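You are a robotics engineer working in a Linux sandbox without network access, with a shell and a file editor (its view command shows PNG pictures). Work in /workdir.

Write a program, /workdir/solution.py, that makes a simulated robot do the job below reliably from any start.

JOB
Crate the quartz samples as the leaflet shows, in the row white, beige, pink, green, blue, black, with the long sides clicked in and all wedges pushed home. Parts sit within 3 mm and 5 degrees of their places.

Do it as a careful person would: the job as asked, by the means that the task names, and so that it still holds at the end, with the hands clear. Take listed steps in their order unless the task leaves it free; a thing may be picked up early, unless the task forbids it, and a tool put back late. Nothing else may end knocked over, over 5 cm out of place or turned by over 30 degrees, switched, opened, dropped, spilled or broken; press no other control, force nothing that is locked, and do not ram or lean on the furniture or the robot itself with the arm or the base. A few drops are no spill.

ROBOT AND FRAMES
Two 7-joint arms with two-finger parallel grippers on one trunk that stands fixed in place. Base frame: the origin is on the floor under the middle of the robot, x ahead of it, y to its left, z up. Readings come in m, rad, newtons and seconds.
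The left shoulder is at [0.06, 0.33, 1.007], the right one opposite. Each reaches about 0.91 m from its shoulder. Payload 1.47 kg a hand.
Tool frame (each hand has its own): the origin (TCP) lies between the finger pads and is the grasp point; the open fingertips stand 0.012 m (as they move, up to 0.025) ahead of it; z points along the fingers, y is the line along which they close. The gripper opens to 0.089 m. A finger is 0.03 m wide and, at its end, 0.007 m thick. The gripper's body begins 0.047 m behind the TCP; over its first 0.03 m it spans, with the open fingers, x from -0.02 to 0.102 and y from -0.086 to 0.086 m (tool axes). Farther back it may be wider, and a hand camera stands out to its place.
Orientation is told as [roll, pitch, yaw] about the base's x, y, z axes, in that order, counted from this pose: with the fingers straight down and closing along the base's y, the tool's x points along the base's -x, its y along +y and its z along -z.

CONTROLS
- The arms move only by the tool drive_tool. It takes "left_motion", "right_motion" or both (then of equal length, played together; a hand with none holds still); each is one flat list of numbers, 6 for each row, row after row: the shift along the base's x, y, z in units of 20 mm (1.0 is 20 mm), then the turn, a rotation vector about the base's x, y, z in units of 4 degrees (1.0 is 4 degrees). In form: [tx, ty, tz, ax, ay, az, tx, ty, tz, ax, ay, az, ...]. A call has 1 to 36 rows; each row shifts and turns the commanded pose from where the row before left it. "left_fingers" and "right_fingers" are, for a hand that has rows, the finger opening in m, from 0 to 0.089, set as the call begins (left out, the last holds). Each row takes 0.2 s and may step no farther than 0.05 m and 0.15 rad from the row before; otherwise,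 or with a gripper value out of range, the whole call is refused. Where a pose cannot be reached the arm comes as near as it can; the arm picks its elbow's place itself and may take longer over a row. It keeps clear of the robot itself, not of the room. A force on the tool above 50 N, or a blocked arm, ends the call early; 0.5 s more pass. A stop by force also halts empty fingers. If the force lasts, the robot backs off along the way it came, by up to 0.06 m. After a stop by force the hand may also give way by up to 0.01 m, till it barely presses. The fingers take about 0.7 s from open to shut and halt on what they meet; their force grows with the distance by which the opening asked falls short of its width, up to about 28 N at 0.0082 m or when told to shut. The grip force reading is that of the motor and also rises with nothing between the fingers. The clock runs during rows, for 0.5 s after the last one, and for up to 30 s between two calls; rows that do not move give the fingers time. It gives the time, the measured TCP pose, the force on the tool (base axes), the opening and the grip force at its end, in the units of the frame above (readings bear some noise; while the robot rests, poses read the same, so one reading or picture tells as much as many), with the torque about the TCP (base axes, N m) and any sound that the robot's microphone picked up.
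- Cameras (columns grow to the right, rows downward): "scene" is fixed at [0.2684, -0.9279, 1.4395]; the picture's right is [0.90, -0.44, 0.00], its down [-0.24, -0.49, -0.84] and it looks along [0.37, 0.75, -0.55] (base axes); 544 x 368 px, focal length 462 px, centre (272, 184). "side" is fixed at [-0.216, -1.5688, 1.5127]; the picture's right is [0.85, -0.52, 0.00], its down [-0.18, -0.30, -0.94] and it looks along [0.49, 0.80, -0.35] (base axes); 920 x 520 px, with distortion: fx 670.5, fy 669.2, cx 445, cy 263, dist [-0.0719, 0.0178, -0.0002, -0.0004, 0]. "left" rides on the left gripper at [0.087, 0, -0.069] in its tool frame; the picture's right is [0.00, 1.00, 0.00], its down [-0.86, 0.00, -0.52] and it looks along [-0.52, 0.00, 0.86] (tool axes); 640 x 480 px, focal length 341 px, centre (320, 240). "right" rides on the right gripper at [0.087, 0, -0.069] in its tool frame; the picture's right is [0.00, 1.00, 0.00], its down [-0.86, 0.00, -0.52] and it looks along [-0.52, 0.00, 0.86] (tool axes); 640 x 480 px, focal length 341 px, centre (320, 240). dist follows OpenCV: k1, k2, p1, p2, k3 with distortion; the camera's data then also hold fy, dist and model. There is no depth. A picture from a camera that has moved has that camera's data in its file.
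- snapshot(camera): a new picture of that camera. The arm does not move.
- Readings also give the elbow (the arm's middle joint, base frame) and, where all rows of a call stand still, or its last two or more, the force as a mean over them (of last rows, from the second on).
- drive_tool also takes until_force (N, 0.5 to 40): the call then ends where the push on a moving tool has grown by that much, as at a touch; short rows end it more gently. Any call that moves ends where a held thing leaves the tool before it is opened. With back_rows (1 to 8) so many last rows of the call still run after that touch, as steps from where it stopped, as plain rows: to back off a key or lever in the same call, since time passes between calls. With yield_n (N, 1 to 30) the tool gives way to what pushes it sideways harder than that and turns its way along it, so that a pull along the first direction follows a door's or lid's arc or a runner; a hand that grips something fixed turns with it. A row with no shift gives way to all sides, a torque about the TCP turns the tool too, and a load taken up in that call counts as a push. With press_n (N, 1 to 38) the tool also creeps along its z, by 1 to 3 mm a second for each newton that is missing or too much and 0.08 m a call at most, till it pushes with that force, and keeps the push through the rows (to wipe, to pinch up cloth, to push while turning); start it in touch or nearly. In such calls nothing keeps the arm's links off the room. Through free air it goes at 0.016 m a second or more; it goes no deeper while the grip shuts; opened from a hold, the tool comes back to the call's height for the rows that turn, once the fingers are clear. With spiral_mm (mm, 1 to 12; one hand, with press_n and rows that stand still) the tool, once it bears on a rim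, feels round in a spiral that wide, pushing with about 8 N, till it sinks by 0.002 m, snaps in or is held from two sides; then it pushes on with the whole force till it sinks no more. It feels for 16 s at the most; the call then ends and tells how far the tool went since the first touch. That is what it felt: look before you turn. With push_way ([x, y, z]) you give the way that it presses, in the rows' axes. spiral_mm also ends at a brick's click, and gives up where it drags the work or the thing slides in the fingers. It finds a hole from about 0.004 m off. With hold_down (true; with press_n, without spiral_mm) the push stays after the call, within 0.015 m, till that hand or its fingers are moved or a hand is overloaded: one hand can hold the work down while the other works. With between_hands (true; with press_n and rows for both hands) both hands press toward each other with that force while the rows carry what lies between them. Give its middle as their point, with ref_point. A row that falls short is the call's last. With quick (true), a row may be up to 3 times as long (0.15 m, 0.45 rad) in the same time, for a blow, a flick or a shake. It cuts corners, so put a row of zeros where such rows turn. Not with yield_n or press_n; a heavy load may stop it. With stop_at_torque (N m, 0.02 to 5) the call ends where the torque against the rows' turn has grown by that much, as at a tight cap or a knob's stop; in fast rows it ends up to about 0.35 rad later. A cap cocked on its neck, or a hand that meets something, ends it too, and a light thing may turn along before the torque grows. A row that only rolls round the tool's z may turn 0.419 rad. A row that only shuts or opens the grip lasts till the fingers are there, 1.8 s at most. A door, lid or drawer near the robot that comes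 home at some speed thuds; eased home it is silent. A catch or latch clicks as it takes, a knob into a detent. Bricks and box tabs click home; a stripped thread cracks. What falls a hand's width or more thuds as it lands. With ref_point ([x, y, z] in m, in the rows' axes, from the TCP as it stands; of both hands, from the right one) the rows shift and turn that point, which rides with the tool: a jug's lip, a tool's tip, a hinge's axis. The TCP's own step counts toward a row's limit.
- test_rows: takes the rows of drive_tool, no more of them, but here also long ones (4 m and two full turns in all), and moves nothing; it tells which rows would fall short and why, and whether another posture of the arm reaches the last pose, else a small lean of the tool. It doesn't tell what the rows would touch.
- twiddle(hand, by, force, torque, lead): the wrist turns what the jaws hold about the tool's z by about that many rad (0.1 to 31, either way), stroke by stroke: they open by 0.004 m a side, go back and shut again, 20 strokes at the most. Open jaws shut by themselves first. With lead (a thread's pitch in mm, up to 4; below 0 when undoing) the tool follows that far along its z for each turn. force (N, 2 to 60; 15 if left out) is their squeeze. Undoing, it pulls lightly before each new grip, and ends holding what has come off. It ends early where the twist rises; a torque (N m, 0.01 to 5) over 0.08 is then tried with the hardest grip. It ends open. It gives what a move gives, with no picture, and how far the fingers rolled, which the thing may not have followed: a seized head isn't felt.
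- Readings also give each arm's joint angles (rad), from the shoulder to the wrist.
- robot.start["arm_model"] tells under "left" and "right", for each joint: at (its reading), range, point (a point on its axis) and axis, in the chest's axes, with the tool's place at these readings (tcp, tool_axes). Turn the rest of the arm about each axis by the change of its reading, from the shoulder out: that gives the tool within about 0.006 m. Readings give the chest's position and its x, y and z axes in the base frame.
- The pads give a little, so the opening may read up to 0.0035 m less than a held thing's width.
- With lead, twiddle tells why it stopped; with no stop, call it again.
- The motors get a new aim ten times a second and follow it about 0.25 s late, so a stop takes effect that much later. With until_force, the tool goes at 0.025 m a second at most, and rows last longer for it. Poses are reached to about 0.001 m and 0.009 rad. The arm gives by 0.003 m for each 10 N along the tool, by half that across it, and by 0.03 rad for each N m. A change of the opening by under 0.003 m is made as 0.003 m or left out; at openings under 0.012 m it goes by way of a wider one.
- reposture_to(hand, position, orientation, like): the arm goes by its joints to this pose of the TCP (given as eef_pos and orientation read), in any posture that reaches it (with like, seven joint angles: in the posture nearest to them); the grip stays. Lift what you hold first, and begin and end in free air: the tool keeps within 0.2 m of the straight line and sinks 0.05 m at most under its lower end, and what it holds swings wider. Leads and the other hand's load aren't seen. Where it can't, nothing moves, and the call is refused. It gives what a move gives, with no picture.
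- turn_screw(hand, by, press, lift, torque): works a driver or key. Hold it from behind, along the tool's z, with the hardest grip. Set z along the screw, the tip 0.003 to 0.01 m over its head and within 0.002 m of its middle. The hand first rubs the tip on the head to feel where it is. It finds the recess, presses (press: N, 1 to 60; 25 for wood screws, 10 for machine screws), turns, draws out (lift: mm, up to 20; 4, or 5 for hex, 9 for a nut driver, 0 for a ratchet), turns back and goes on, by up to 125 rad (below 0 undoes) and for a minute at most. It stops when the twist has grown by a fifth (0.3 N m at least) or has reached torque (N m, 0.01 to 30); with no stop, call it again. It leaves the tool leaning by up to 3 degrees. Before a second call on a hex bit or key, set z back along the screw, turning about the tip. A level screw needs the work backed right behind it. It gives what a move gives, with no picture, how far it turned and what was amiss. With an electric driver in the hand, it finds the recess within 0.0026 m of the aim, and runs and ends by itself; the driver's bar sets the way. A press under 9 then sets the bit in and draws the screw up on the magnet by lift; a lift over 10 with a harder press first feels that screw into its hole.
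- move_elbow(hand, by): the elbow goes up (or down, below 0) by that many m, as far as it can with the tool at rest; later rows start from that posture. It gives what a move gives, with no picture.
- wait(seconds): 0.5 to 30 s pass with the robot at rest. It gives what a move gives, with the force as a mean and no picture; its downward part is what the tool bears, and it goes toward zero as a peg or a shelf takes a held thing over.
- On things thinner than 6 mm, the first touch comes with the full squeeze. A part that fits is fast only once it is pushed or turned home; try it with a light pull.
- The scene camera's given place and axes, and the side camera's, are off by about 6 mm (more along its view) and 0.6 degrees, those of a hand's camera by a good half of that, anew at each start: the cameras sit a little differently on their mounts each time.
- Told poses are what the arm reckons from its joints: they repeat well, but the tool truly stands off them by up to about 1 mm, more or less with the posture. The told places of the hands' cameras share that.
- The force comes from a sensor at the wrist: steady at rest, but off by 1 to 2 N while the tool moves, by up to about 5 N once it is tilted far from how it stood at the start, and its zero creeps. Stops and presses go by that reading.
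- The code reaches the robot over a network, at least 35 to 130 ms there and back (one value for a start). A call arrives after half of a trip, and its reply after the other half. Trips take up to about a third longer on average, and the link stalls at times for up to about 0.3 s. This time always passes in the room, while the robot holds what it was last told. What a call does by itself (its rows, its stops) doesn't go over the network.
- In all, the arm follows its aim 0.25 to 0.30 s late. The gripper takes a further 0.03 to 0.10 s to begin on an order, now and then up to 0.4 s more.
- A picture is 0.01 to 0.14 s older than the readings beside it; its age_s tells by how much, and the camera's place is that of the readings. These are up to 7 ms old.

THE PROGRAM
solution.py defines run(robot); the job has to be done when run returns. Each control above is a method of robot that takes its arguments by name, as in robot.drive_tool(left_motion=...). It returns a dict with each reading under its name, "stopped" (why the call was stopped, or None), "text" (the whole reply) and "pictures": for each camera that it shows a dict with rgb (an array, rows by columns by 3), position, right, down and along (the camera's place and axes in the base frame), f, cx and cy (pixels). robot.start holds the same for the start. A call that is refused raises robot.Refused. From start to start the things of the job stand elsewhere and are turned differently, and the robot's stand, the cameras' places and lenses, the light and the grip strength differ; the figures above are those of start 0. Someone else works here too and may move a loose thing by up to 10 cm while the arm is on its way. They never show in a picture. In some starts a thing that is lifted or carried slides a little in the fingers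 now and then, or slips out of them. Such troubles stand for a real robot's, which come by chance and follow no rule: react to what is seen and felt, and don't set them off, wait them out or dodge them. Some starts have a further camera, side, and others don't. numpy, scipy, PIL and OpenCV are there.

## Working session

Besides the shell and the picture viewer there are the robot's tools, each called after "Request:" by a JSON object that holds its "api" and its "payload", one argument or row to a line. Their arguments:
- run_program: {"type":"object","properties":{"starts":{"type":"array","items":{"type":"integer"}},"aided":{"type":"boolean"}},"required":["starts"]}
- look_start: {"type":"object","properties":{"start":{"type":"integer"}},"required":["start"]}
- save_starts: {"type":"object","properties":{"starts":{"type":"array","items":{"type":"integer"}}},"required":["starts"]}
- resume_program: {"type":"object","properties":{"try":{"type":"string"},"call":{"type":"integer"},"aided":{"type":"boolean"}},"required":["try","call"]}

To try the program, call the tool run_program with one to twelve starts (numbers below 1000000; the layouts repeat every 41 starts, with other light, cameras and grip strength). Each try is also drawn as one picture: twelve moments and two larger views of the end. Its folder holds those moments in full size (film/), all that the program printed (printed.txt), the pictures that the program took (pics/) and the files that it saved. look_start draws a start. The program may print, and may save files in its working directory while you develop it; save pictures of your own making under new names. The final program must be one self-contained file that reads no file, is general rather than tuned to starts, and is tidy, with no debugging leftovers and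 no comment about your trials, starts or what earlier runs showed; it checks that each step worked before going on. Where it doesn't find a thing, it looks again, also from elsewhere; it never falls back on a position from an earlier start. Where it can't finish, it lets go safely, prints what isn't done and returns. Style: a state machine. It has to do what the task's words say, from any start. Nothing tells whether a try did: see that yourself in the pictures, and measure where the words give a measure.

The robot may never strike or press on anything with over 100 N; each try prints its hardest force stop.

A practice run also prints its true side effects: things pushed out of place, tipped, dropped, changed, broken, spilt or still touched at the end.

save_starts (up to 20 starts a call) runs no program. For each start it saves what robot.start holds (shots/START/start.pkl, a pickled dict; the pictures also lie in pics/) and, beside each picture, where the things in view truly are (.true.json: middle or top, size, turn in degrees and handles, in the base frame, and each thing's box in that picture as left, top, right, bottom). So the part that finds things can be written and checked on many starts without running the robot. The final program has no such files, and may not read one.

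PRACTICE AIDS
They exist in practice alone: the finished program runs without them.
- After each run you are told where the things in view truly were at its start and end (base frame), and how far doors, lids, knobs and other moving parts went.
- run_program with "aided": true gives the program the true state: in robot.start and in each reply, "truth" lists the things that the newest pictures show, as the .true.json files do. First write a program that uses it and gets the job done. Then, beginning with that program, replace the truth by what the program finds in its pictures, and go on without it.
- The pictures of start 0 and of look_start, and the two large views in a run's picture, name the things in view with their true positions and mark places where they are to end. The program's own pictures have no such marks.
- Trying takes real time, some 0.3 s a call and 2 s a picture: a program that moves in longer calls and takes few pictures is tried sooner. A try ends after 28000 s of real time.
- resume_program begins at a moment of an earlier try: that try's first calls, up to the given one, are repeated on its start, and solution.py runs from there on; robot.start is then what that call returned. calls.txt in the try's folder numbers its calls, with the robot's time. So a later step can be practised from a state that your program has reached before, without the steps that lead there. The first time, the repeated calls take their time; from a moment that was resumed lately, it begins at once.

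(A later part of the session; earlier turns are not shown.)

View /workdir/runs/022_start38/ov_233.jpg

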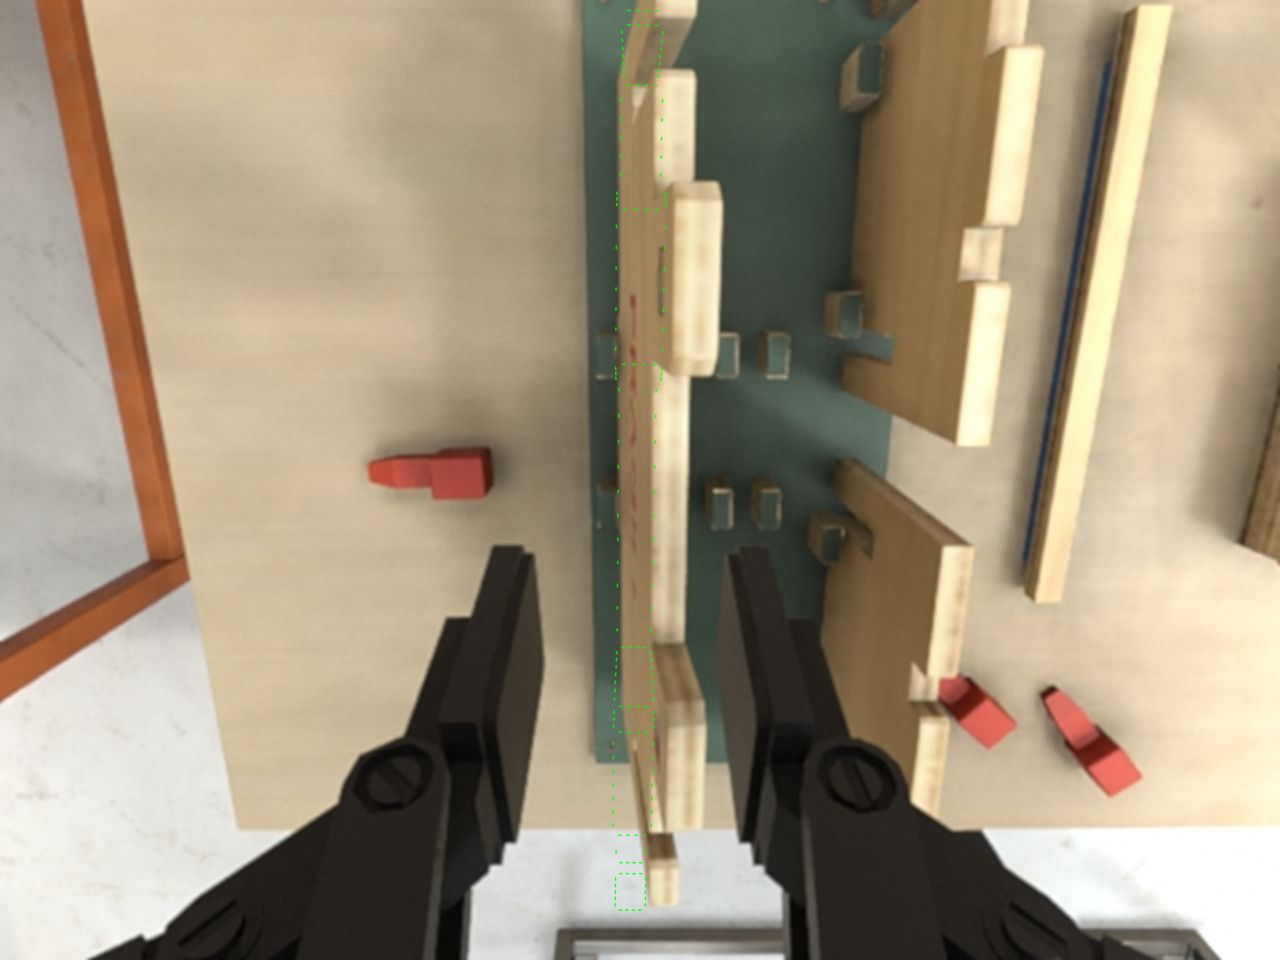

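```bash
cd /workdir; wc -l src/*.py; cat src/a_geom.py src/b_model.py
```

```text
   151 src/a_geom.py
   258 src/b_model.py
   331 src/c_vision.py
   232 src/d_arm.py
   275 src/e_scene.py
   210 src/f_plan.py
   541 src/h_job.py
   102 src/y_dev.py
     3 src/z_always.py
    25 src/z_exp1.py
    69 src/z_exp2.py
     2 src/z_run.py
  2199 total
"""Crate six quartz samples as the leaflet shows.

The leaflet's order is: two combs, six samples, two long sides, two ends, two
battens, the lid, four wedges.  Every part is found by fitting its edges to the
hand cameras' pictures, taken by a grasp that the arm can reach at both ends of
the trip, checked in the hand, felt into its seat and checked there.

Poses are 4 x 4 matrices in metres; the tables of shapes and places are in mm.
"""
import functools
import itertools
import math
from dataclasses import dataclass, field, replace

import cv2
import numpy as np
from scipy.optimize import least_squares, linear_sum_assignment
from scipy.spatial.transform import Rotation

MM = 0.001
DEG = np.pi / 180
UP = np.array([0.0, 0.0, 1.0])


# --------------------------------------------------------------------------
# Poses and boxes
# --------------------------------------------------------------------------

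def frame(position=(0, 0, 0), rotvec=(0, 0, 0)):
    pose = np.eye(4)
    pose[:3, :3] = cv2.Rodrigues(np.array(rotvec, float))[0]
    pose[:3, 3] = position
    return pose


def spot(x, y, z, yaw=0):
    """An upright pose from millimetres and degrees."""
    return frame(np.array([x, y, z]) * MM, (0, 0, yaw * DEG))


def inverse(pose):
    out = np.eye(4)
    out[:3, :3] = pose[:3, :3].T
    out[:3, 3] = -pose[:3, :3].T @ pose[:3, 3]
    return out


def apply(pose, points):
    return np.asarray(points) @ pose[:3, :3].T + pose[:3, 3]


def shifted(pose, shift):
    out = pose.copy()
    out[:3, 3] += shift
    return out


def turned_about(point, rotvec):
    return frame(point, rotvec) @ frame(-np.asarray(point))


def unit(vector):
    return vector / np.maximum(np.linalg.norm(vector, axis=-1, keepdims=True), 1e-12)


def rotvec_of(matrix):
    return Rotation.from_matrix(matrix[:3, :3]).as_rotvec()


def step_between(start, end):
    """Shift and rotation vector, in the base's axes, that take start to end."""
    return end[:3, 3] - start[:3, 3], rotvec_of(end[:3, :3] @ start[:3, :3].T)


def offset_from(reference, pose):
    """Shift and rotation vector of a pose in the axes of a reference pose."""
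    relative = inverse(reference) @ pose
    return np.r_[relative[:3, 3], rotvec_of(relative)]


def distance_between(first, second):
    """How far two poses are apart, counting a degree as a millimetre."""
    return np.linalg.norm(offset_from(first, second) * np.repeat([1, MM / DEG], 3))


def yaw_of(pose):
    return np.arctan2(pose[1, 0], pose[0, 0])


class Boxes:
    """A set of oriented boxes."""

    def __init__(self, centres, axes, halves):
        self.centres, self.axes, self.halves = centres, axes, halves

    @classmethod
    def of(cls, spans):
        """From rows of x0, x1, y0, y1, z0, z1 in mm."""
        spans = np.array(spans, float).reshape(-1, 3, 2) * MM
        return cls(spans.mean(2), np.tile(np.eye(3), (len(spans), 1, 1)), np.abs(np.diff(spans)[..., 0]) / 2)

    @classmethod
    def joined(cls, sets):
        sets = [cls.of([])] + list(sets)
        return cls(*(np.concatenate([getattr(s, name) for s in sets]) for name in ("centres", "axes", "halves")))

    def at(self, pose):
        return Boxes(apply(pose, self.centres), pose[:3, :3] @ self.axes, self.halves)

    def grown(self, margin):
        return Boxes(self.centres, self.axes, self.halves + margin)

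    def extents(self):
        return np.einsum("nij,nj->ni", np.abs(self.axes), self.halves)

    def clearance(self, other, enough=0.03):
        """The least gap to another set by separating axes; below zero they overlap."""
        apart = np.abs(self.centres[:, None] - other.centres) - self.extents()[:, None] - other.extents()
        i, j = np.nonzero(apart.max(2) < enough)
        if not len(i):
            return enough
        mine, theirs = self.axes[i].transpose(0, 2, 1), other.axes[j].transpose(0, 2, 1)
        crossed = np.cross(mine[:, :, None], theirs[:, None]).reshape(-1, 9, 3)
        ways = np.concatenate([mine, theirs, unit(crossed)], 1)
        gaps = np.abs(ways @ (self.centres[i] - other.centres[j])[..., None])
        gaps -= np.abs(ways @ self.axes[i]) @ self.halves[i][..., None]
        gaps -= np.abs(ways @ other.axes[j]) @ other.halves[j][..., None]
        gaps[np.abs(ways).sum(2) < 0.5] = -1
        return min(enough, gaps.max(1).min())

    def hide(self, eye, points, spare=1.5 * MM):
        """Which points lie behind a box as seen from the eye."""
        rays = points - eye
        lengths = np.linalg.norm(rays, axis=1)
        rays = rays / lengths[:, None]
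        hidden = np.zeros(len(points), bool)
        if not len(points):
            return hidden
        towards = self.centres - eye
        along = rays @ towards.T
        near = (towards ** 2).sum(1) - along ** 2 < (self.halves ** 2).sum(1)
        i, j = np.nonzero(near)
        origin = np.einsum("nij,ni->nj", self.axes[j], -towards[j])
        way = np.einsum("nij,ni->nj", self.axes[j], rays[i])
        way[np.abs(way) < 1e-9] = 1e-9
        first, second = (-self.halves[j] - origin) / way, (self.halves[j] - origin) / way
        enter, leave = np.minimum(first, second).max(1), np.maximum(first, second).min(1)
        hidden[i[(enter < leave) & (leave > 0) & (enter < lengths[i] - spare)]] = True
        return hidden


# --------------------------------------------------------------------------
# The kit.  A part's x runs along it, y through its thickness, z up from its foot.
# --------------------------------------------------------------------------

class Shape:
    """Points along a part's edges and on its faces, for vision, and boxes that fill it."""

    def __init__(self, edges, spans):
        rows = []
        for start, end, normals in edges:
            count = max(2, round(1.3 * np.sqrt(np.linalg.norm(end - start))))
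            for share in (np.arange(count) + 0.8) / (count + 0.6):
                rows.append([(start + share * (end - start)) * MM, unit(end - start), *normals])
        rows = np.array(rows)
        self.points, self.tangents, self.normals = rows[:, 0], rows[:, 1], rows[:, 2:]
        self.boxes = Boxes.of(spans)
        self.low = (self.boxes.centres - self.boxes.halves).min(0)
        self.high = (self.boxes.centres + self.boxes.halves).max(0)
        self.middle = (self.low + self.high) / 2
        self.corners = np.array(list(itertools.product(*zip(self.low, self.high))))
        spots = np.array([np.roll((side, u, v), axis) for axis in range(3) for side in (-1, 1)
                          for u in (-0.55, 0, 0.55) for v in (-0.55, 0, 0.55)])
        self.skin = self.boxes.centres[:, None] + spots * self.boxes.halves[:, None]


class Assembly(Shape):
    """Several shapes, each at its pose, as one."""

    def __init__(self, members):
        self.points = np.concatenate([apply(pose, shape.points) for shape, pose in members])
        self.tangents = np.concatenate([shape.tangents @ pose[:3, :3].T for shape, pose in members])
        self.normals = np.concatenate([shape.normals @ pose[:3, :3].T for shape, pose in members])
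        self.boxes = Boxes.joined(shape.boxes.at(pose) for shape, pose in members)
        self.middle = self.points.mean(0)


def prism(loop, low, high, axes="xzy", hole=False):
    """Edges of an outline drawn in the first two axes and raised along the third."""
    loop = np.array(loop, float)
    area = np.sum(loop[:, 0] * np.roll(loop[:, 1], -1) - loop[:, 1] * np.roll(loop[:, 0], -1))
    if (area < 0) != hole:
        loop = loop[::-1]
    basis = np.eye(3)[["xyz".index(name) for name in axes]]
    corners = loop @ basis[:2]
    runs = np.roll(loop, -1, 0) - loop
    walls = unit(np.c_[runs[:, 1], -runs[:, 0]]) @ basis[:2]
    edges = []
    for k, corner in enumerate(corners):
        after = corners[(k + 1) % len(corners)]
        if np.linalg.norm(after - corner) > 4:
            edges.append((corner + low * basis[2], after + low * basis[2], (walls[k], -basis[2])))
            edges.append((corner + high * basis[2], after + high * basis[2], (walls[k], basis[2])))
        if high - low > 4:
            edges.append((corner + low * basis[2], corner + high * basis[2], (walls[k], walls[k - 1])))
    return edges


def oblong(u, v, width, height):
    return [(u + a * width / 2, v + b * height / 2) for a, b in ((-1, -1), (1, -1), (1, 1), (-1, 1))]


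def mirrored(half):
    return half + [(-u, v) for u, v in reversed(half)]


def notch(middle, width, floor, mouth, bevel):
    """A bevelled cut in an outline, in order of falling x."""
    right, left, brim = middle + width / 2, middle - width / 2, mouth + np.sign(floor - mouth) * bevel
    return [(right + bevel, mouth), (right, brim), (right, floor), (left, floor), (left, brim), (left - bevel, mouth)]


def block(x0, x1, y0, y1, z0, z1):
    return prism([(x0, y0), (x1, y0), (x1, y1), (x0, y1)], z0, z1, "xyz")


def plate(spans, half=4.5):
    """Boxes for both halves of a plate, from x0, x1, z0, z1 of one half."""
    return [(side * x0, side * x1, -half, half, z0, z1) for x0, x1, z0, z1 in spans
            for side in ((1,) if x0 == -x1 else (1, -1))]


def comb_shape():
    half = [(25, 0), (25, 11), (98, 11), (98, 41)]
    for middle in (82.5, 49.5, 16.5):
        half += notch(middle, 13.2, 19, 41, 1.5)
    spans = [(-25, 25, 0, 11), (-98, 98, 11, 19), (-9.9, 9.9, 19, 41), (23.1, 42.9, 19, 41),
             (56.1, 75.9, 19, 41), (89.1, 98, 19, 41)]
    return Shape(prism(mirrored(half), -4.5, 4.5), plate(spans))


def side_shape():
    half = [(45, 0), (45, 11), (125, 11), (125, 115), *notch(104.5, 10, 63, 115, 2),
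            (73, 115), (73, 142), (69, 146), (41, 146), (37, 142), (37, 115)]
    edges = prism(mirrored(half), -4.5, 4.5)
    for x in (-55, 55):
        edges += prism(oblong(x, 128.8, 14.8, 11.6), -4.5, 4.5, hole=True)
    spans = [(-45, 45, 0, 11), (-125, 125, 11, 63), (-99.5, 99.5, 63, 115), (109.5, 125, 63, 115),
             (37, 73, 115, 123), (37, 47.6, 123, 134.6), (62.4, 73, 123, 134.6), (37, 73, 134.6, 146)]
    return Shape(edges, plate(spans))


def end_shape():
    half = [*notch(53.5, 10, 52, 0, 1.5)[::-1], (74, 0), (74, 104), *notch(26, 13.2, 94, 104, 1.5)]
    spans = [(-48.5, 48.5, 0, 52), (58.5, 74, 0, 52), (-74, 74, 52, 94), (-19.4, 19.4, 94, 104), (32.6, 74, 94, 104)]
    return Shape(prism(mirrored(half), -4.5, 4.5), plate(spans))


def solid_shape(*spans):
    return Shape([edge for span in spans for edge in block(*span)], spans)


def lid_shape():
    handle = (-88, 88, -8.5, 8.5, 9, 27)
    edges = block(-122, 122, -82, 82, 0, 9) + block(*handle)
    for x, y in itertools.product((-55, 55), (-53.5, 53.5)):
        edges += prism(oblong(x, y, 37.6, 10.6), 0, 9, "xyz", hole=True)
    spans = [handle, (-122, 122, -48.2, 48.2, 0, 9)]
    for side in (-1, 1):
        spans.append((-122, 122, side * 58.8, side * 82, 0, 9))
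        spans += [(x0, x1, side * 48.2, side * 58.8, 0, 9) for x0, x1 in ((-122, -73.8), (-36.2, 36.2), (73.8, 122))]
    return Shape(edges, spans)


def wedge_shape():
    head = (-11, 11, -9, 9, 0, 20)
    tongue = prism([(11, -6.5), (29, -6.5), (41, -4), (41, 4), (29, 6.5), (11, 6.5)], 0, 9.5, "xyz")
    for start, end, _ in tongue:
        for corner in (start, end):
            if corner[0] > 40:
                corner[2] = min(corner[2], 6.5)
    return Shape(block(*head) + tongue, [head, (11, 29, -6.5, 6.5, 0, 9.5), (29, 41, -5, 5, 0, 7.5)])


def base_shape():
    edges = prism(oblong(0, 0, 160, 270), 0, 0, "xyz")
    for x, length in ((-53.5, 91), (-26, 51), (26, 51), (53.5, 91)):
        edges += prism(oblong(x, 0, 10, length), 0, 0, "xyz", hole=True)
    return Shape([edge for edge in edges if edge[2][1][2] > 0], [(-80, 80, -135, 135, -36, 0)])


def leaflet_shape():
    """The leaflet as if it lay flat, from the middle of its lower edge."""
    edges = prism(oblong(148.5, 0, 297, 420), 0, 0, "xyz")
    return Shape([edge for edge in edges if edge[2][1][2] > 0], [(-12, 297, -210, 210, -6, 0)])


@dataclass(eq=False)
class Kind:
    """What the hand needs to know about one kind of part (mm and degrees)."""
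    name: str
    shape: Shape
    thickness: float       # between the fingers
    holds: list            # place along the part, top and floor of the fingers' hold, and its cost
    tilt: float            # of the hand about the closing line, at the most
    leans: tuple           # by which the fingers may tip the part as they shut
    sunk_in: float         # travel from meeting its seat to sitting in it
    rests: tuple           # turns that lay it on each face that it can rest on, the likeliest first

    def resting_poses(self):
        poses = [frame(rotvec=np.array(turn) * DEG) for turn in self.rests]
        return [shifted(pose, -apply(pose, self.shape.corners)[:, 2].min() * UP) for pose in poses]


def holds(top, floors, places, cost=0.0):
    return [(side * along, top, floor, cost + 0.4 * k + 0.3 * n) for k, floor in enumerate(floors)
            for n, along in enumerate(places) for side in ({1, -1} if along else {1})]


UPRIGHT, FLAT, UPSIDE_DOWN = (0, 0, 0), (90, 0, 0), (180, 0, 0)
COMB = Kind("comb", comb_shape(), 9, holds(41, (21, 25), (0,)) + holds(41, (21,), (33,), 1.5), 48, (0,), 11, (FLAT,))
SAMPLE = Kind("sample", solid_shape((-45, 45, -6, 6, 0, 80)), 12, holds(80, (52, 60), (0, 10, 20)), 48,
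              (0, 2, -2, 3.5, -3.5), 22, (FLAT, UPRIGHT))
SIDE = Kind("long side", side_shape(), 9, holds(115, (100.5,), (0, 10)) + holds(140, (104, 112), (55,), 2), 48,
            (0,), 11, (FLAT,))
END = Kind("end", end_shape(), 9, holds(104, (80, 89.5), (0,)), 48, (0,), 104, (FLAT, UPRIGHT))
BATTEN = Kind("batten", solid_shape((-113, 113, -6, 6, 5, 15), (-98, 98, -5, 5, 0, 5)), 12,
              holds(15, (2.5,), (0, 20, 32)), 32, (0,), 15, (UPRIGHT, FLAT, UPSIDE_DOWN))
LID = Kind("lid", lid_shape(), 17, holds(27, (11,), (0, 12)), 48, (0,), 31, (UPRIGHT,))
WEDGE = Kind("wedge", wedge_shape(), 18, [(x, 20, floor, cost + (floor > 2)) for x, cost in ((-7, 0), (-10, 0.5), (-13, 1.5)) for floor in (2, 8)], 32, (0,), 30,
             (UPRIGHT, FLAT, (-90, 0, 0), UPSIDE_DOWN, (0, -90, 0)))
KIT = {COMB: 2, SAMPLE: 6, SIDE: 2, END: 2, LID: 1, BATTEN: 2, WEDGE: 4}

# Holds that serve to bring a part nearer: x, y, top, floor, heading of the closing line, width, cost.
FETCHING_HOLDS = {
    BATTEN: [(x, 0, 15, floor, 0, 12, (x / 70) ** 2 + (floor > 2)) for x in (0, -40, 40, -75, 75, -100, 100) for floor in (1.5, 7)],
    LID: [(x, 0, 27, 10.5, 0, 17, (x / 25) ** 2) for x in (0, -25, 25)],
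    WEDGE: [(0, 0, 20, 1.5, 0, 18, 0), (-6, 0, 20, 1.5, 0, 18, 0.5), (-12, 0, 20, 1.5, 0, 18, 2), (0, 0, 20, 7.5, 0, 18, 0.5),
            (22, 0, 9.5, 1.5, 0, 13, 1), (32, 0, 9.5, 1.5, 0, 13, 2.5), (0, 0, 20, 11, 90, 22, 0.7), (15, 0, 6.5, 1.5, 90, 52, 1.5)]}
BASE = base_shape()
LEAFLET = leaflet_shape()
LEAFLET_LEAN = frame((0, 0, 13 * MM), (0, -58 * DEG, 0))

# The samples in the order of their row, each with its colour as a share of the base's.
ROW = {"white": (0.77, 0.78, 0.87), "beige": (0.64, 0.56, 0.50), "pink": (0.69, 0.54, 0.59),
       "green": (0.39, 0.46, 0.45), "blue": (0.38, 0.44, 0.58), "black": (0.34, 0.35, 0.40)}

BASE_REGION = (0.3, 0.95, -0.4, 0.4, 0.776)    # x0, x1, y0, y1 and the height of its top, in the base frame

# Places are given from the middle of the base's top, x away from the robot.
BENCH_Z = -36
STAND_Z = -30
COMB_STANDS = [spot(x, 0, STAND_Z, 90) for x in (-131, -175)]
SAMPLE_STANDS = [spot(x, -215, STAND_Z, 90) for x in range(-150, 101, 50)]
SIDE_STANDS = [spot(-25, y, STAND_Z) for y in (355, 400)]
END_STANDS = [spot(x, 310, STAND_Z) for x in (63, -113)]
STANDS_OF = {COMB: COMB_STANDS, SAMPLE: SAMPLE_STANDS, SIDE: SIDE_STANDS, END: END_STANDS}
BENCH = Boxes.of([(-400, 600, -900, 900, BENCH_Z - 40, BENCH_Z), (400, 600, -900, 900, BENCH_Z, 600)])
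UNSURVEYED = Boxes.of([(-300, 600, -900, 900, BENCH_Z, 130), (210, 600, -600, 160, 130, 250)])


def stand_boxes():
    sets = [Boxes.of([(x0, x1, y0, y1, BENCH_Z, STAND_Z) for x0, x1, y0, y1 in
                      ((-193, -113, -60, 60), (-170, 120, -242, -188), (-190, 140, 292, 418))])]
    for stands, (x0, x1), gap, height in ((COMB_STANDS, (9, 25), 5.3, 17), (SAMPLE_STANDS, (0, 27), 6.8, 20),
                                          (SIDE_STANDS, (23, 39), 5.3, 21), (END_STANDS, (34, 50), 5.3, 21)):
        posts = Boxes.of([(a * x0, a * x1, b * gap, b * (gap + 8), 0, height) for a in (-1, 1) for b in (-1, 1)])
        sets += [posts.at(stand) for stand in stands]
    return Boxes.joined(sets)


STANDS = stand_boxes()


# --------------------------------------------------------------------------
# The hand and the arm
# --------------------------------------------------------------------------

HAND_DOWN = np.diag([-1.0, 1.0, -1.0])
WIDE_OPEN = 0.089
EASY_POSTURE = np.array([-25, 5, 0, 95, 0, 90, 0]) * DEG
WRIST_BEHIND, WRIST_ASIDE = 0.247, 0.076
FULL_STRETCH, FULL_ROLL = 0.636, 152 * DEG
CAMERA_IN_TOOL = frame((0.0866, 0, -0.0695), (0, -31.14 * DEG, 0)) @ frame(rotvec=(0, 0, np.pi / 2))


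def tip_ahead(width):
    """How far the fingertips stand ahead of the TCP at an opening."""
    return np.interp(width, (0, 0.02, 0.035, 0.05, 0.07, 0.089), (0.0242, 0.0245, 0.0238, 0.0222, 0.018, 0.012))


def finger_boxes(width):
    w, tip = width / MM / 2, tip_ahead(width) / MM
    spans = [(-15, 15, w, w + 7, tip - 41, tip - 3), (-12, 12, w, w + 7, tip - 3, tip),
             (-8, 8, w + 7, w + 13, tip - 41, tip - 7), (-15, 15, w + 2, w + 19, -48, tip - 38),
             (-9, 9, w + 19, w + 33, -60, tip - 50), (-9, 9, w + 33, min(w + 49, 86), -68, tip - 60)]
    return Boxes.of([(x0, x1, s * y0, s * y1, z0, z1) for x0, x1, y0, y1, z0, z1 in spans for s in (-1, 1)])


HAND_BODY = Boxes.of([(-23, 33, -52, 52, -85, -46), (-37, 37, -52, 52, -150, -85), (-56, -25, -17, 17, -118, -79),
                      (-40, 40, -52, 52, -285, -150)])
HAND_CAMERA = Boxes.of([(71, 111, -14, 14, -98, -60), (33, 75, -6, 6, -126, -86)])


@functools.lru_cache(64)
def hand_boxes(width):
    return Boxes.joined([finger_boxes(width), HAND_BODY, HAND_CAMERA])
```

```bash
cd /workdir; cat src/c_vision.py
```

```text
# --------------------------------------------------------------------------
# Vision
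# --------------------------------------------------------------------------

class Picture:
    """One picture, with the camera's told pose and its arm's correction to it."""

    def __init__(self, data, arm, blinds):
        self.rgb = np.asarray(data["rgb"])
        self.height, self.width = self.rgb.shape[:2]
        self.told = np.eye(4)
        self.told[:3, :3] = Rotation.from_matrix(np.c_[data["right"], data["down"], data["along"]]).as_matrix()
        self.told[:3, 3] = data["position"]
        self.focal = data["f"]
        self.centre = np.array([data["cx"], data["cy"]]) - 0.5
        self.arm, self.blinds = arm, blinds
        self.smooth = cv2.GaussianBlur(self.rgb.astype(np.float32), (0, 0), 0.8)
        self.smooth /= np.percentile(self.smooth[::4, ::4].mean(2), 85)

    def red(self):
        red, green, blue = self.smooth.transpose(2, 0, 1)
        return red - green - np.maximum(green - blue, 0) > 0.26 * red + 0.02

    def blue(self):
        return self.smooth[..., 2] > 1.1 * self.smooth[..., 0] + 0.02

    def paper(self):
        return (self.smooth[..., 2] > 0.78 * self.smooth[..., 0]) & (self.smooth[..., 2] > 0.5)

    @property
    def pose(self):
        return shifted(self.told @ self.arm.mount, self.arm.bias)

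    @property
    def eye(self):
        return self.pose[:3, 3]

    def project(self, points, pose=None):
        """Pixels and depths of points in the base frame."""
        local = apply(inverse(self.pose if pose is None else pose), points)
        return local[..., :2] / np.maximum(local[..., 2:], 1e-3) * self.focal + self.centre, local[..., 2]

    def contains(self, points, border=3):
        pixels, depth = self.project(points)
        return (depth > 0.02) & np.all((pixels >= border) & (pixels <= np.array([self.width, self.height]) - 1 - border), -1)

    def shows(self, points, obstacles):
        """Which points are in the frame and hidden neither by the obstacles nor by the robot."""
        seen = self.contains(points)
        seen[seen] = ~Boxes.joined([obstacles, self.blinds]).hide(self.eye, points[seen])
        return seen

    def on_level(self, pixels, height):
        """Where the rays through pixels meet a level plane."""
        pixels = np.atleast_2d(pixels)
        rays = np.c_[(pixels - self.centre) / self.focal, np.ones(len(pixels))] @ self.pose[:3, :3].T
        return self.eye + rays * (height - self.eye[2]) / np.minimum(rays[:, 2:], -1e-3)

    def sample(self, pixels):
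        """Colours at a two-dimensional array of pixels."""
        return cv2.remap(self.smooth, pixels.astype(np.float32), None, cv2.INTER_LINEAR, borderMode=cv2.BORDER_REPLICATE)

    def values(self, layer, points, obstacles):
        """What one of the picture's layers holds at those of the points that it shows."""
        columns, rows = np.round(self.project(points[self.shows(points, obstacles)])[0]).astype(int).T
        return getattr(self, layer)[rows, columns]


def visible_edges(picture, shape, pose, obstacles):
    """Indices of the shape's edge points that a picture should show."""
    points = apply(pose, shape.points)
    to_eye = unit(apply(inverse(pose), picture.eye) - shape.points)
    facing = np.einsum("nkj,nj->nk", shape.normals, to_eye).max(1) > 0.02
    across = np.abs((to_eye * shape.tangents).sum(1)) < 0.97
    index = np.nonzero(facing & across)[0]
    solid = Boxes.joined([obstacles, shape.boxes.grown(-0.25 * MM).at(pose)])
    return index[picture.shows(points[index], solid)]


def edge_lines(picture, shape, pose, index):
    """Pixels of edge points, and unit normals of their edges in the picture."""
    pixels = picture.project(apply(pose, shape.points[index]))[0]
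    along = unit(picture.project(apply(pose, shape.points[index] + MM * shape.tangents[index]))[0] - pixels)
    return pixels, np.c_[-along[:, 1], along[:, 0]]


def edge_strengths(picture, pixels, normals, span):
    """Strength of the edges that run the right way, every half pixel across each line."""
    offsets = np.arange(-span - 1.5, span + 1.51, 0.5)
    grid = pixels[:, None] + offsets[:, None] * normals[:, None]
    along = np.c_[normals[:, 1], -normals[:, 0]][:, None]
    before, middle, after = (picture.sample(grid + k * along) for k in (-1.0, 0.0, 1.0))
    profile = (before + middle + after) / 3
    across = np.linalg.norm(profile[:, 4:] - profile[:, :-4], axis=2)
    slant = np.linalg.norm(after - before, axis=2)[:, 2:-2]
    return offsets[2:-2], np.maximum(across - slant, 0)


def nearest_edges(picture, pixels, normals, span, faint=0.035):
    """For each line the offset of the likeliest edge across it, and its strength (0: none)."""
    offsets, strength = edge_strengths(picture, pixels, normals, span)
    left, middle, right = strength[:, :-2], strength[:, 1:-1], strength[:, 2:]
    peaks = (middle >= left) & (middle > right) & (middle > faint)
    appeal = peaks * np.sqrt(np.minimum(middle, 0.4)) * np.exp(-(offsets[1:-1] / span) ** 2)
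    rows, best = np.arange(len(pixels)), appeal.argmax(1)
    left, middle, right = left[rows, best], middle[rows, best], right[rows, best]
    finer = 0.25 * (left - right) / np.minimum(left - 2 * middle + right, -1e-6)
    return offsets[1:-1][best] + finer, middle * peaks[rows, best]


@dataclass
class Fit:
    pose: np.ndarray
    share: float           # of the visible edge points, the share that lie on an edge
    count: int             # edge points that should be visible
    doubt: np.ndarray      # standard deviations of the six freedoms

    def is_sure(self, share=0.45):
        """Whether enough edges match, and some of them fix the shape along its length."""
        return self.share > share and self.doubt[0] < 2.6 * MM


def fit_edges(shape, guess, pictures, obstacles, slack, spans=(6, 4, 2.5, 1.5, 1.5), pivot=None, anchor=None):
    """Move a shape till its edges lie on those of the pictures.

    slack gives, in the shape's axes, how far (mm) and by how much (degrees) it may
    be off the anchor pose; a zero fixes that freedom.
    """
    pivot = frame(shape.middle if pivot is None else pivot)
    anchor = guess if anchor is None else anchor
    slack = np.maximum(np.array(slack, float) * np.repeat([MM, DEG], 3), 1e-7)
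    pose, share, count, matrix = guess, 0.0, 0, np.diag(slack ** -2)
    for turn, span in enumerate(spans):
        if turn in (0, 2):
            indices = [visible_edges(picture, shape, pose, obstacles) for picture in pictures]
        rows, misses, strengths = [], [], []
        for picture, index in zip(pictures, indices):
            if not len(index):
                continue
            pixels, normals = edge_lines(picture, shape, pose, index)
            miss, strength = nearest_edges(picture, pixels, normals, span)
            to_camera = inverse(picture.pose) @ pose
            local = apply(to_camera, shape.points[index])
            pull = np.c_[normals, -(normals * local[:, :2]).sum(1) / local[:, 2]] * picture.focal / local[:, 2:]
            pull = pull @ to_camera[:3, :3]
            rows.append(np.c_[pull, np.cross(shape.points[index] - pivot[:3, 3], pull)])
            misses.append(miss)
            strengths.append(strength)
        if not rows:
            return Fit(guess, 0.0, 0, slack)
        rows, misses, strengths = np.concatenate(rows), np.concatenate(misses), np.concatenate(strengths)
        drift, step = offset_from(anchor @ pivot, pose @ pivot), np.zeros(6)
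        for _ in range(5):
            weights = np.minimum(strengths / 0.15, 1) / (1 + ((misses - rows @ step) / (0.35 * span)) ** 2) ** 2
            matrix = (rows.T * weights) @ rows + np.diag(slack ** -2)
            step = np.linalg.solve(matrix, (rows.T * weights) @ misses - drift / slack ** 2)
        pose = pose @ pivot @ frame(step[:3], step[3:]) @ inverse(pivot)
        share = np.mean(np.minimum(strengths / 0.08, 1) * np.exp(-((misses - rows @ step) / 1.0) ** 2))
        count = len(misses)
    return Fit(pose, float(share), count, np.sqrt(np.diag(np.linalg.inv(matrix))))


def fit_along(shape, guess, pictures, obstacles, slack):
    """Fit a shape that may have slid some way along its length."""
    return max((fit_edges(shape, guess @ spot(along, 0, 0), pictures, obstacles, slack) for along in range(-48, 49, 4)),
               key=lambda fit: fit.share)


def fit_in_hand(shape, pose, grasp, pictures, obstacles):
    """Two fits of a held part: as it was gripped, and as it may have slid down or turned between the fingers."""
    pivot = grasp[:3, 3]
    kept = fit_edges(shape, pose, pictures, obstacles, (0.4, 0.3, 0.2, 0.1, 0.1, 0.2), (3, 2, 1.5, 1.5), pivot)
    guesses = [shifted(pose @ turned_about(pivot, (0, turn * DEG, 0)), -drop * MM * UP)
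               for drop, turn in itertools.product((0, 3, 6, 10, 14), (0, -3, 3, -7, 7, -12, 12))]
    slid = max((fit_edges(shape, guess, pictures, obstacles, (2, 0.4, 3, 0.1, 3, 0.2), (8, 5, 3, 2, 1.5, 1.5), pivot)
                for guess in guesses), key=lambda fit: fit.share * min(fit.count / (0.8 * kept.count + 1), 1))
    print("   fit hand", len(pictures), round(kept.share, 2), kept.count, "slid", round(slid.share, 2), slid.count, np.round(offset_from(pose @ frame(pivot), slid.pose @ frame(pivot)) / np.repeat([MM, DEG], 3), 1)[[0, 1, 2, 4]], "ACROSS" * (len(pictures) > 1))  # DEV
    return kept, slid


def calibrate(arm, pictures, station, obstacles):
    """Find how an arm's camera sits on its mount, and the base, from pictures of the base."""
    prior = np.repeat([4 * MM, 0.4 * DEG], 3)
    mount = offset_from(np.eye(4), arm.mount)
    for _ in range(2):
        seen = []
        for picture in pictures:
            fit = fit_edges(BASE, station, [picture], obstacles, (10, 10, 5, 1, 1, 2), (14, 9, 5, 3, 2, 1.5))
            if fit.share < 0.55:
                continue
            index = visible_edges(picture, BASE, fit.pose, obstacles)
            pixels, normals = edge_lines(picture, BASE, fit.pose, index)
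            miss, strength = nearest_edges(picture, pixels, normals, 1.5)
            good = strength > 0.06
            seen.append((picture, BASE.points[index][good], (pixels + miss[:, None] * normals)[good], normals[good]))
        if len(seen) < 3:
            return None

        def misses(values, start=station, seen=seen):
            base, camera = start @ frame(values[:3], (0, 0, values[3])), frame(values[4:7], values[7:])
            errors = [((picture.project(apply(base, points), picture.told @ camera)[0] - found) * normals).sum(1)
                      for picture, points, found, normals in seen]
            return np.concatenate(errors + [values[4:] / prior])

        values = least_squares(misses, np.r_[np.zeros(4), mount], loss="soft_l1", f_scale=0.5, x_scale=MM).x
        station, mount = station @ frame(values[:3], (0, 0, values[3])), values[4:]
        arm.mount = frame(mount[:3], mount[3:])
    return station


def skin_values(pictures, layer, shape, pose, obstacles, boxes=slice(None)):
    """A layer's values on the visible faces of some of a shape's boxes."""
    solid = Boxes.joined([obstacles.grown(MM), shape.boxes.at(pose)])
    points = apply(pose, shape.skin[boxes].reshape(-1, 3))
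    return np.concatenate([picture.values(layer, points, solid) for picture in pictures])


def edge_map(pictures, plane, obstacles):
    """Strength and doubled direction of the edges that the pictures agree on in a level plane."""
    total, views = np.zeros((3,) + plane.shape[:2], np.float32), np.zeros(plane.shape[:2], np.float32)
    coarse = plane[::3, ::3]
    for picture in pictures:
        seen = picture.shows(coarse.reshape(-1, 3), obstacles).reshape(coarse.shape[:2]).astype(np.uint8)
        if not seen.any():
            continue
        seen = cv2.resize(cv2.erode(seen, np.ones((2, 2))), views.shape[::-1], interpolation=cv2.INTER_NEAREST)
        view = cv2.GaussianBlur(picture.sample(picture.project(plane)[0]), (0, 0), 0.8)
        dx, dy = cv2.Sobel(view, -1, 1, 0) / 8, cv2.Sobel(view, -1, 0, 1) / 8
        tensor = np.array([dx * dx + dy * dy, dx * dx - dy * dy, 2 * dx * dy]).sum(3)
        total += tensor / (tensor[0] + 0.0006) * seen
        views += seen
    return total[1:] / np.maximum(views, 1)


def outline_matches(shape, rest, pictures, region, obstacles, yaws, count, cell=0.002):
    """Poses at which the outline of a shape's top face best matches the pictures.

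    rest is the shape's pose on a level floor; region is x0, x1, y0, y1 and that floor's height.
    """
    points, normals = apply(rest, shape.points), shape.normals @ rest[:3, :3].T
    upward = normals[..., 2].max(1) > 0.99
    levels, counts = np.unique(points[upward, 2].round(4), return_counts=True)
    level = levels[counts >= 0.8 * counts.max()].max()
    on_top = upward & (np.abs(points[:, 2] - level) < 1e-4)
    points, (tx, ty, _) = points[on_top, :2], (shape.tangents[on_top] @ rest[:3, :3].T).T

    x0, x1, y0, y1, floor = region
    xs, ys = np.meshgrid(np.arange(x0, x1, cell), np.arange(y0, y1, cell))
    pad = int(np.linalg.norm(points, axis=1).max() / cell) + 2
    edges = edge_map(pictures, np.dstack([xs, ys, np.full(xs.shape, floor + level)]), obstacles)
    edges = np.pad(edges, ((0, 0), (pad, pad), (pad, pad)))
    best, best_yaw = np.zeros(xs.shape, np.float32), np.zeros(xs.shape)
    for yaw in yaws:
        score = np.zeros(xs.shape, np.float32)
        cells = np.round(points @ frame(rotvec=(0, 0, yaw))[:2, :2].T / cell).astype(int) + pad
        for (i, j), angle in zip(cells, 2 * (np.arctan2(ty, tx) + yaw)):
            window = edges[:, j:j + xs.shape[0], i:i + xs.shape[1]]
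            score -= math.cos(angle) * window[0] + math.sin(angle) * window[1]
        best_yaw[score > best] = yaw
        best = np.maximum(best, score)
    found = []
    for _ in range(count):
        j, i = np.unravel_index(best.argmax(), best.shape)
        found.append(frame((xs[j, i], ys[j, i], floor), (0, 0, best_yaw[j, i])) @ rest)
        best[np.hypot(xs - xs[j, i], ys - ys[j, i]) < 0.02] = 0
    return found


def slack_on_floor(pose, shift, turn):
    """Slack for a fit in which a part slides and turns on a level floor."""
    upright = np.abs(pose[2, :3]) > 0.7
    return np.r_[np.where(upright, 0.7, shift), np.where(upright, turn, 0.5)]


def red_patches(picture, floor, obstacles):
    """Where on a floor the wedge-sized red patches are that no known thing accounts for."""
    _, labels, stats, _ = cv2.connectedComponentsWithStats(picture.red.astype(np.uint8))
    patches = []
    for label in np.nonzero(stats[1:, 4] > 25)[0] + 1:
        pixels = np.argwhere(labels == label)[:, ::-1]
        sample = picture.on_level(pixels[::max(1, len(pixels) // 150)], floor + 9 * MM)
        free = sample[~obstacles.hide(picture.eye, sample)]
        if len(free) > 0.2 * len(sample):
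            area = len(pixels) * len(free) / len(sample) * (picture.project(free.mean(0))[1] / picture.focal) ** 2
            if 120 < area / MM ** 2 < 2600 and np.linalg.norm(free - free.mean(0), axis=1).max() < 0.07:
                patches.append(free)
    return patches


def wedge_matches(patch, picture, rest, floor, obstacles):
    """The two poses, both resting as given, at which a wedge best covers a red patch and nothing else."""
    beyond = picture.eye + 1.5 * (patch - picture.eye)
    scored = []
    for yaw in np.arange(0, 360, 15) * DEG:
        pose = frame((0, 0, floor), (0, 0, yaw)) @ rest
        centre = apply(pose, np.array([10, 0, 8.5]) * MM)
        pose = shifted(pose, picture.on_level(picture.project(patch)[0].mean(0), centre[2])[0] - centre)
        red = skin_values([picture], "red", WEDGE.shape, pose, obstacles)
        covered = WEDGE.shape.boxes.at(pose).hide(picture.eye, beyond).mean()
        scored.append((covered * red.sum() / max(len(red), 1), pose))
    scored.sort(key=lambda match: -match[0])
    best = scored[0][1]
    return [best, next(pose for _, pose in scored if np.linalg.norm(step_between(best, pose)[1]) > 1)]


def find_leaflet(pictures, station):
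    """The leaflet's pose, by the lower edge of its white sheet; None if it doesn't show."""
    xs, ys = np.meshgrid(np.arange(0, 400, 4), np.arange(-700, 300, 4))
    points = apply(station, np.dstack([xs, ys, np.full(xs.shape, BENCH_Z + 13)]).reshape(-1, 3) * MM)
    white, views = np.zeros((2, len(points)), np.float32)
    for picture in pictures:
        seen = picture.contains(points)
        seen[seen] = ~picture.blinds.hide(picture.eye, points[seen])
        columns, rows = np.round(picture.project(points[seen])[0]).astype(int).T
        white[seen] += 2.0 * picture.paper[rows, columns] - 1
        views[seen] += 1
    white = (white / np.maximum(views, 1)).reshape(xs.shape)
    best = (0.3, None)
    for yaw in range(-30, 31, 2):
        kernel = np.zeros((131, 81), np.float32)
        for across, reach, weight in ((5, 250, -1), (5, 210, 2), (-9, 250, -1)):
            for x, y, _ in apply(spot(0, 0, 0, yaw), [(across, along, 0) for along in range(-reach, reach + 1, 10)]):
                kernel[65 + round(y / 4), 40 + round(x / 4)] += weight / 100
        score = cv2.filter2D(white, -1, kernel, borderType=cv2.BORDER_CONSTANT)
        score[:, :25] = 0
        if score.max() > best[0]:
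            best = (score.max(), spot(xs.flat[score.argmax()], ys.flat[score.argmax()], BENCH_Z, yaw))
    return None if best[1] is None else station @ best[1] @ LEAFLET_LEAN
```

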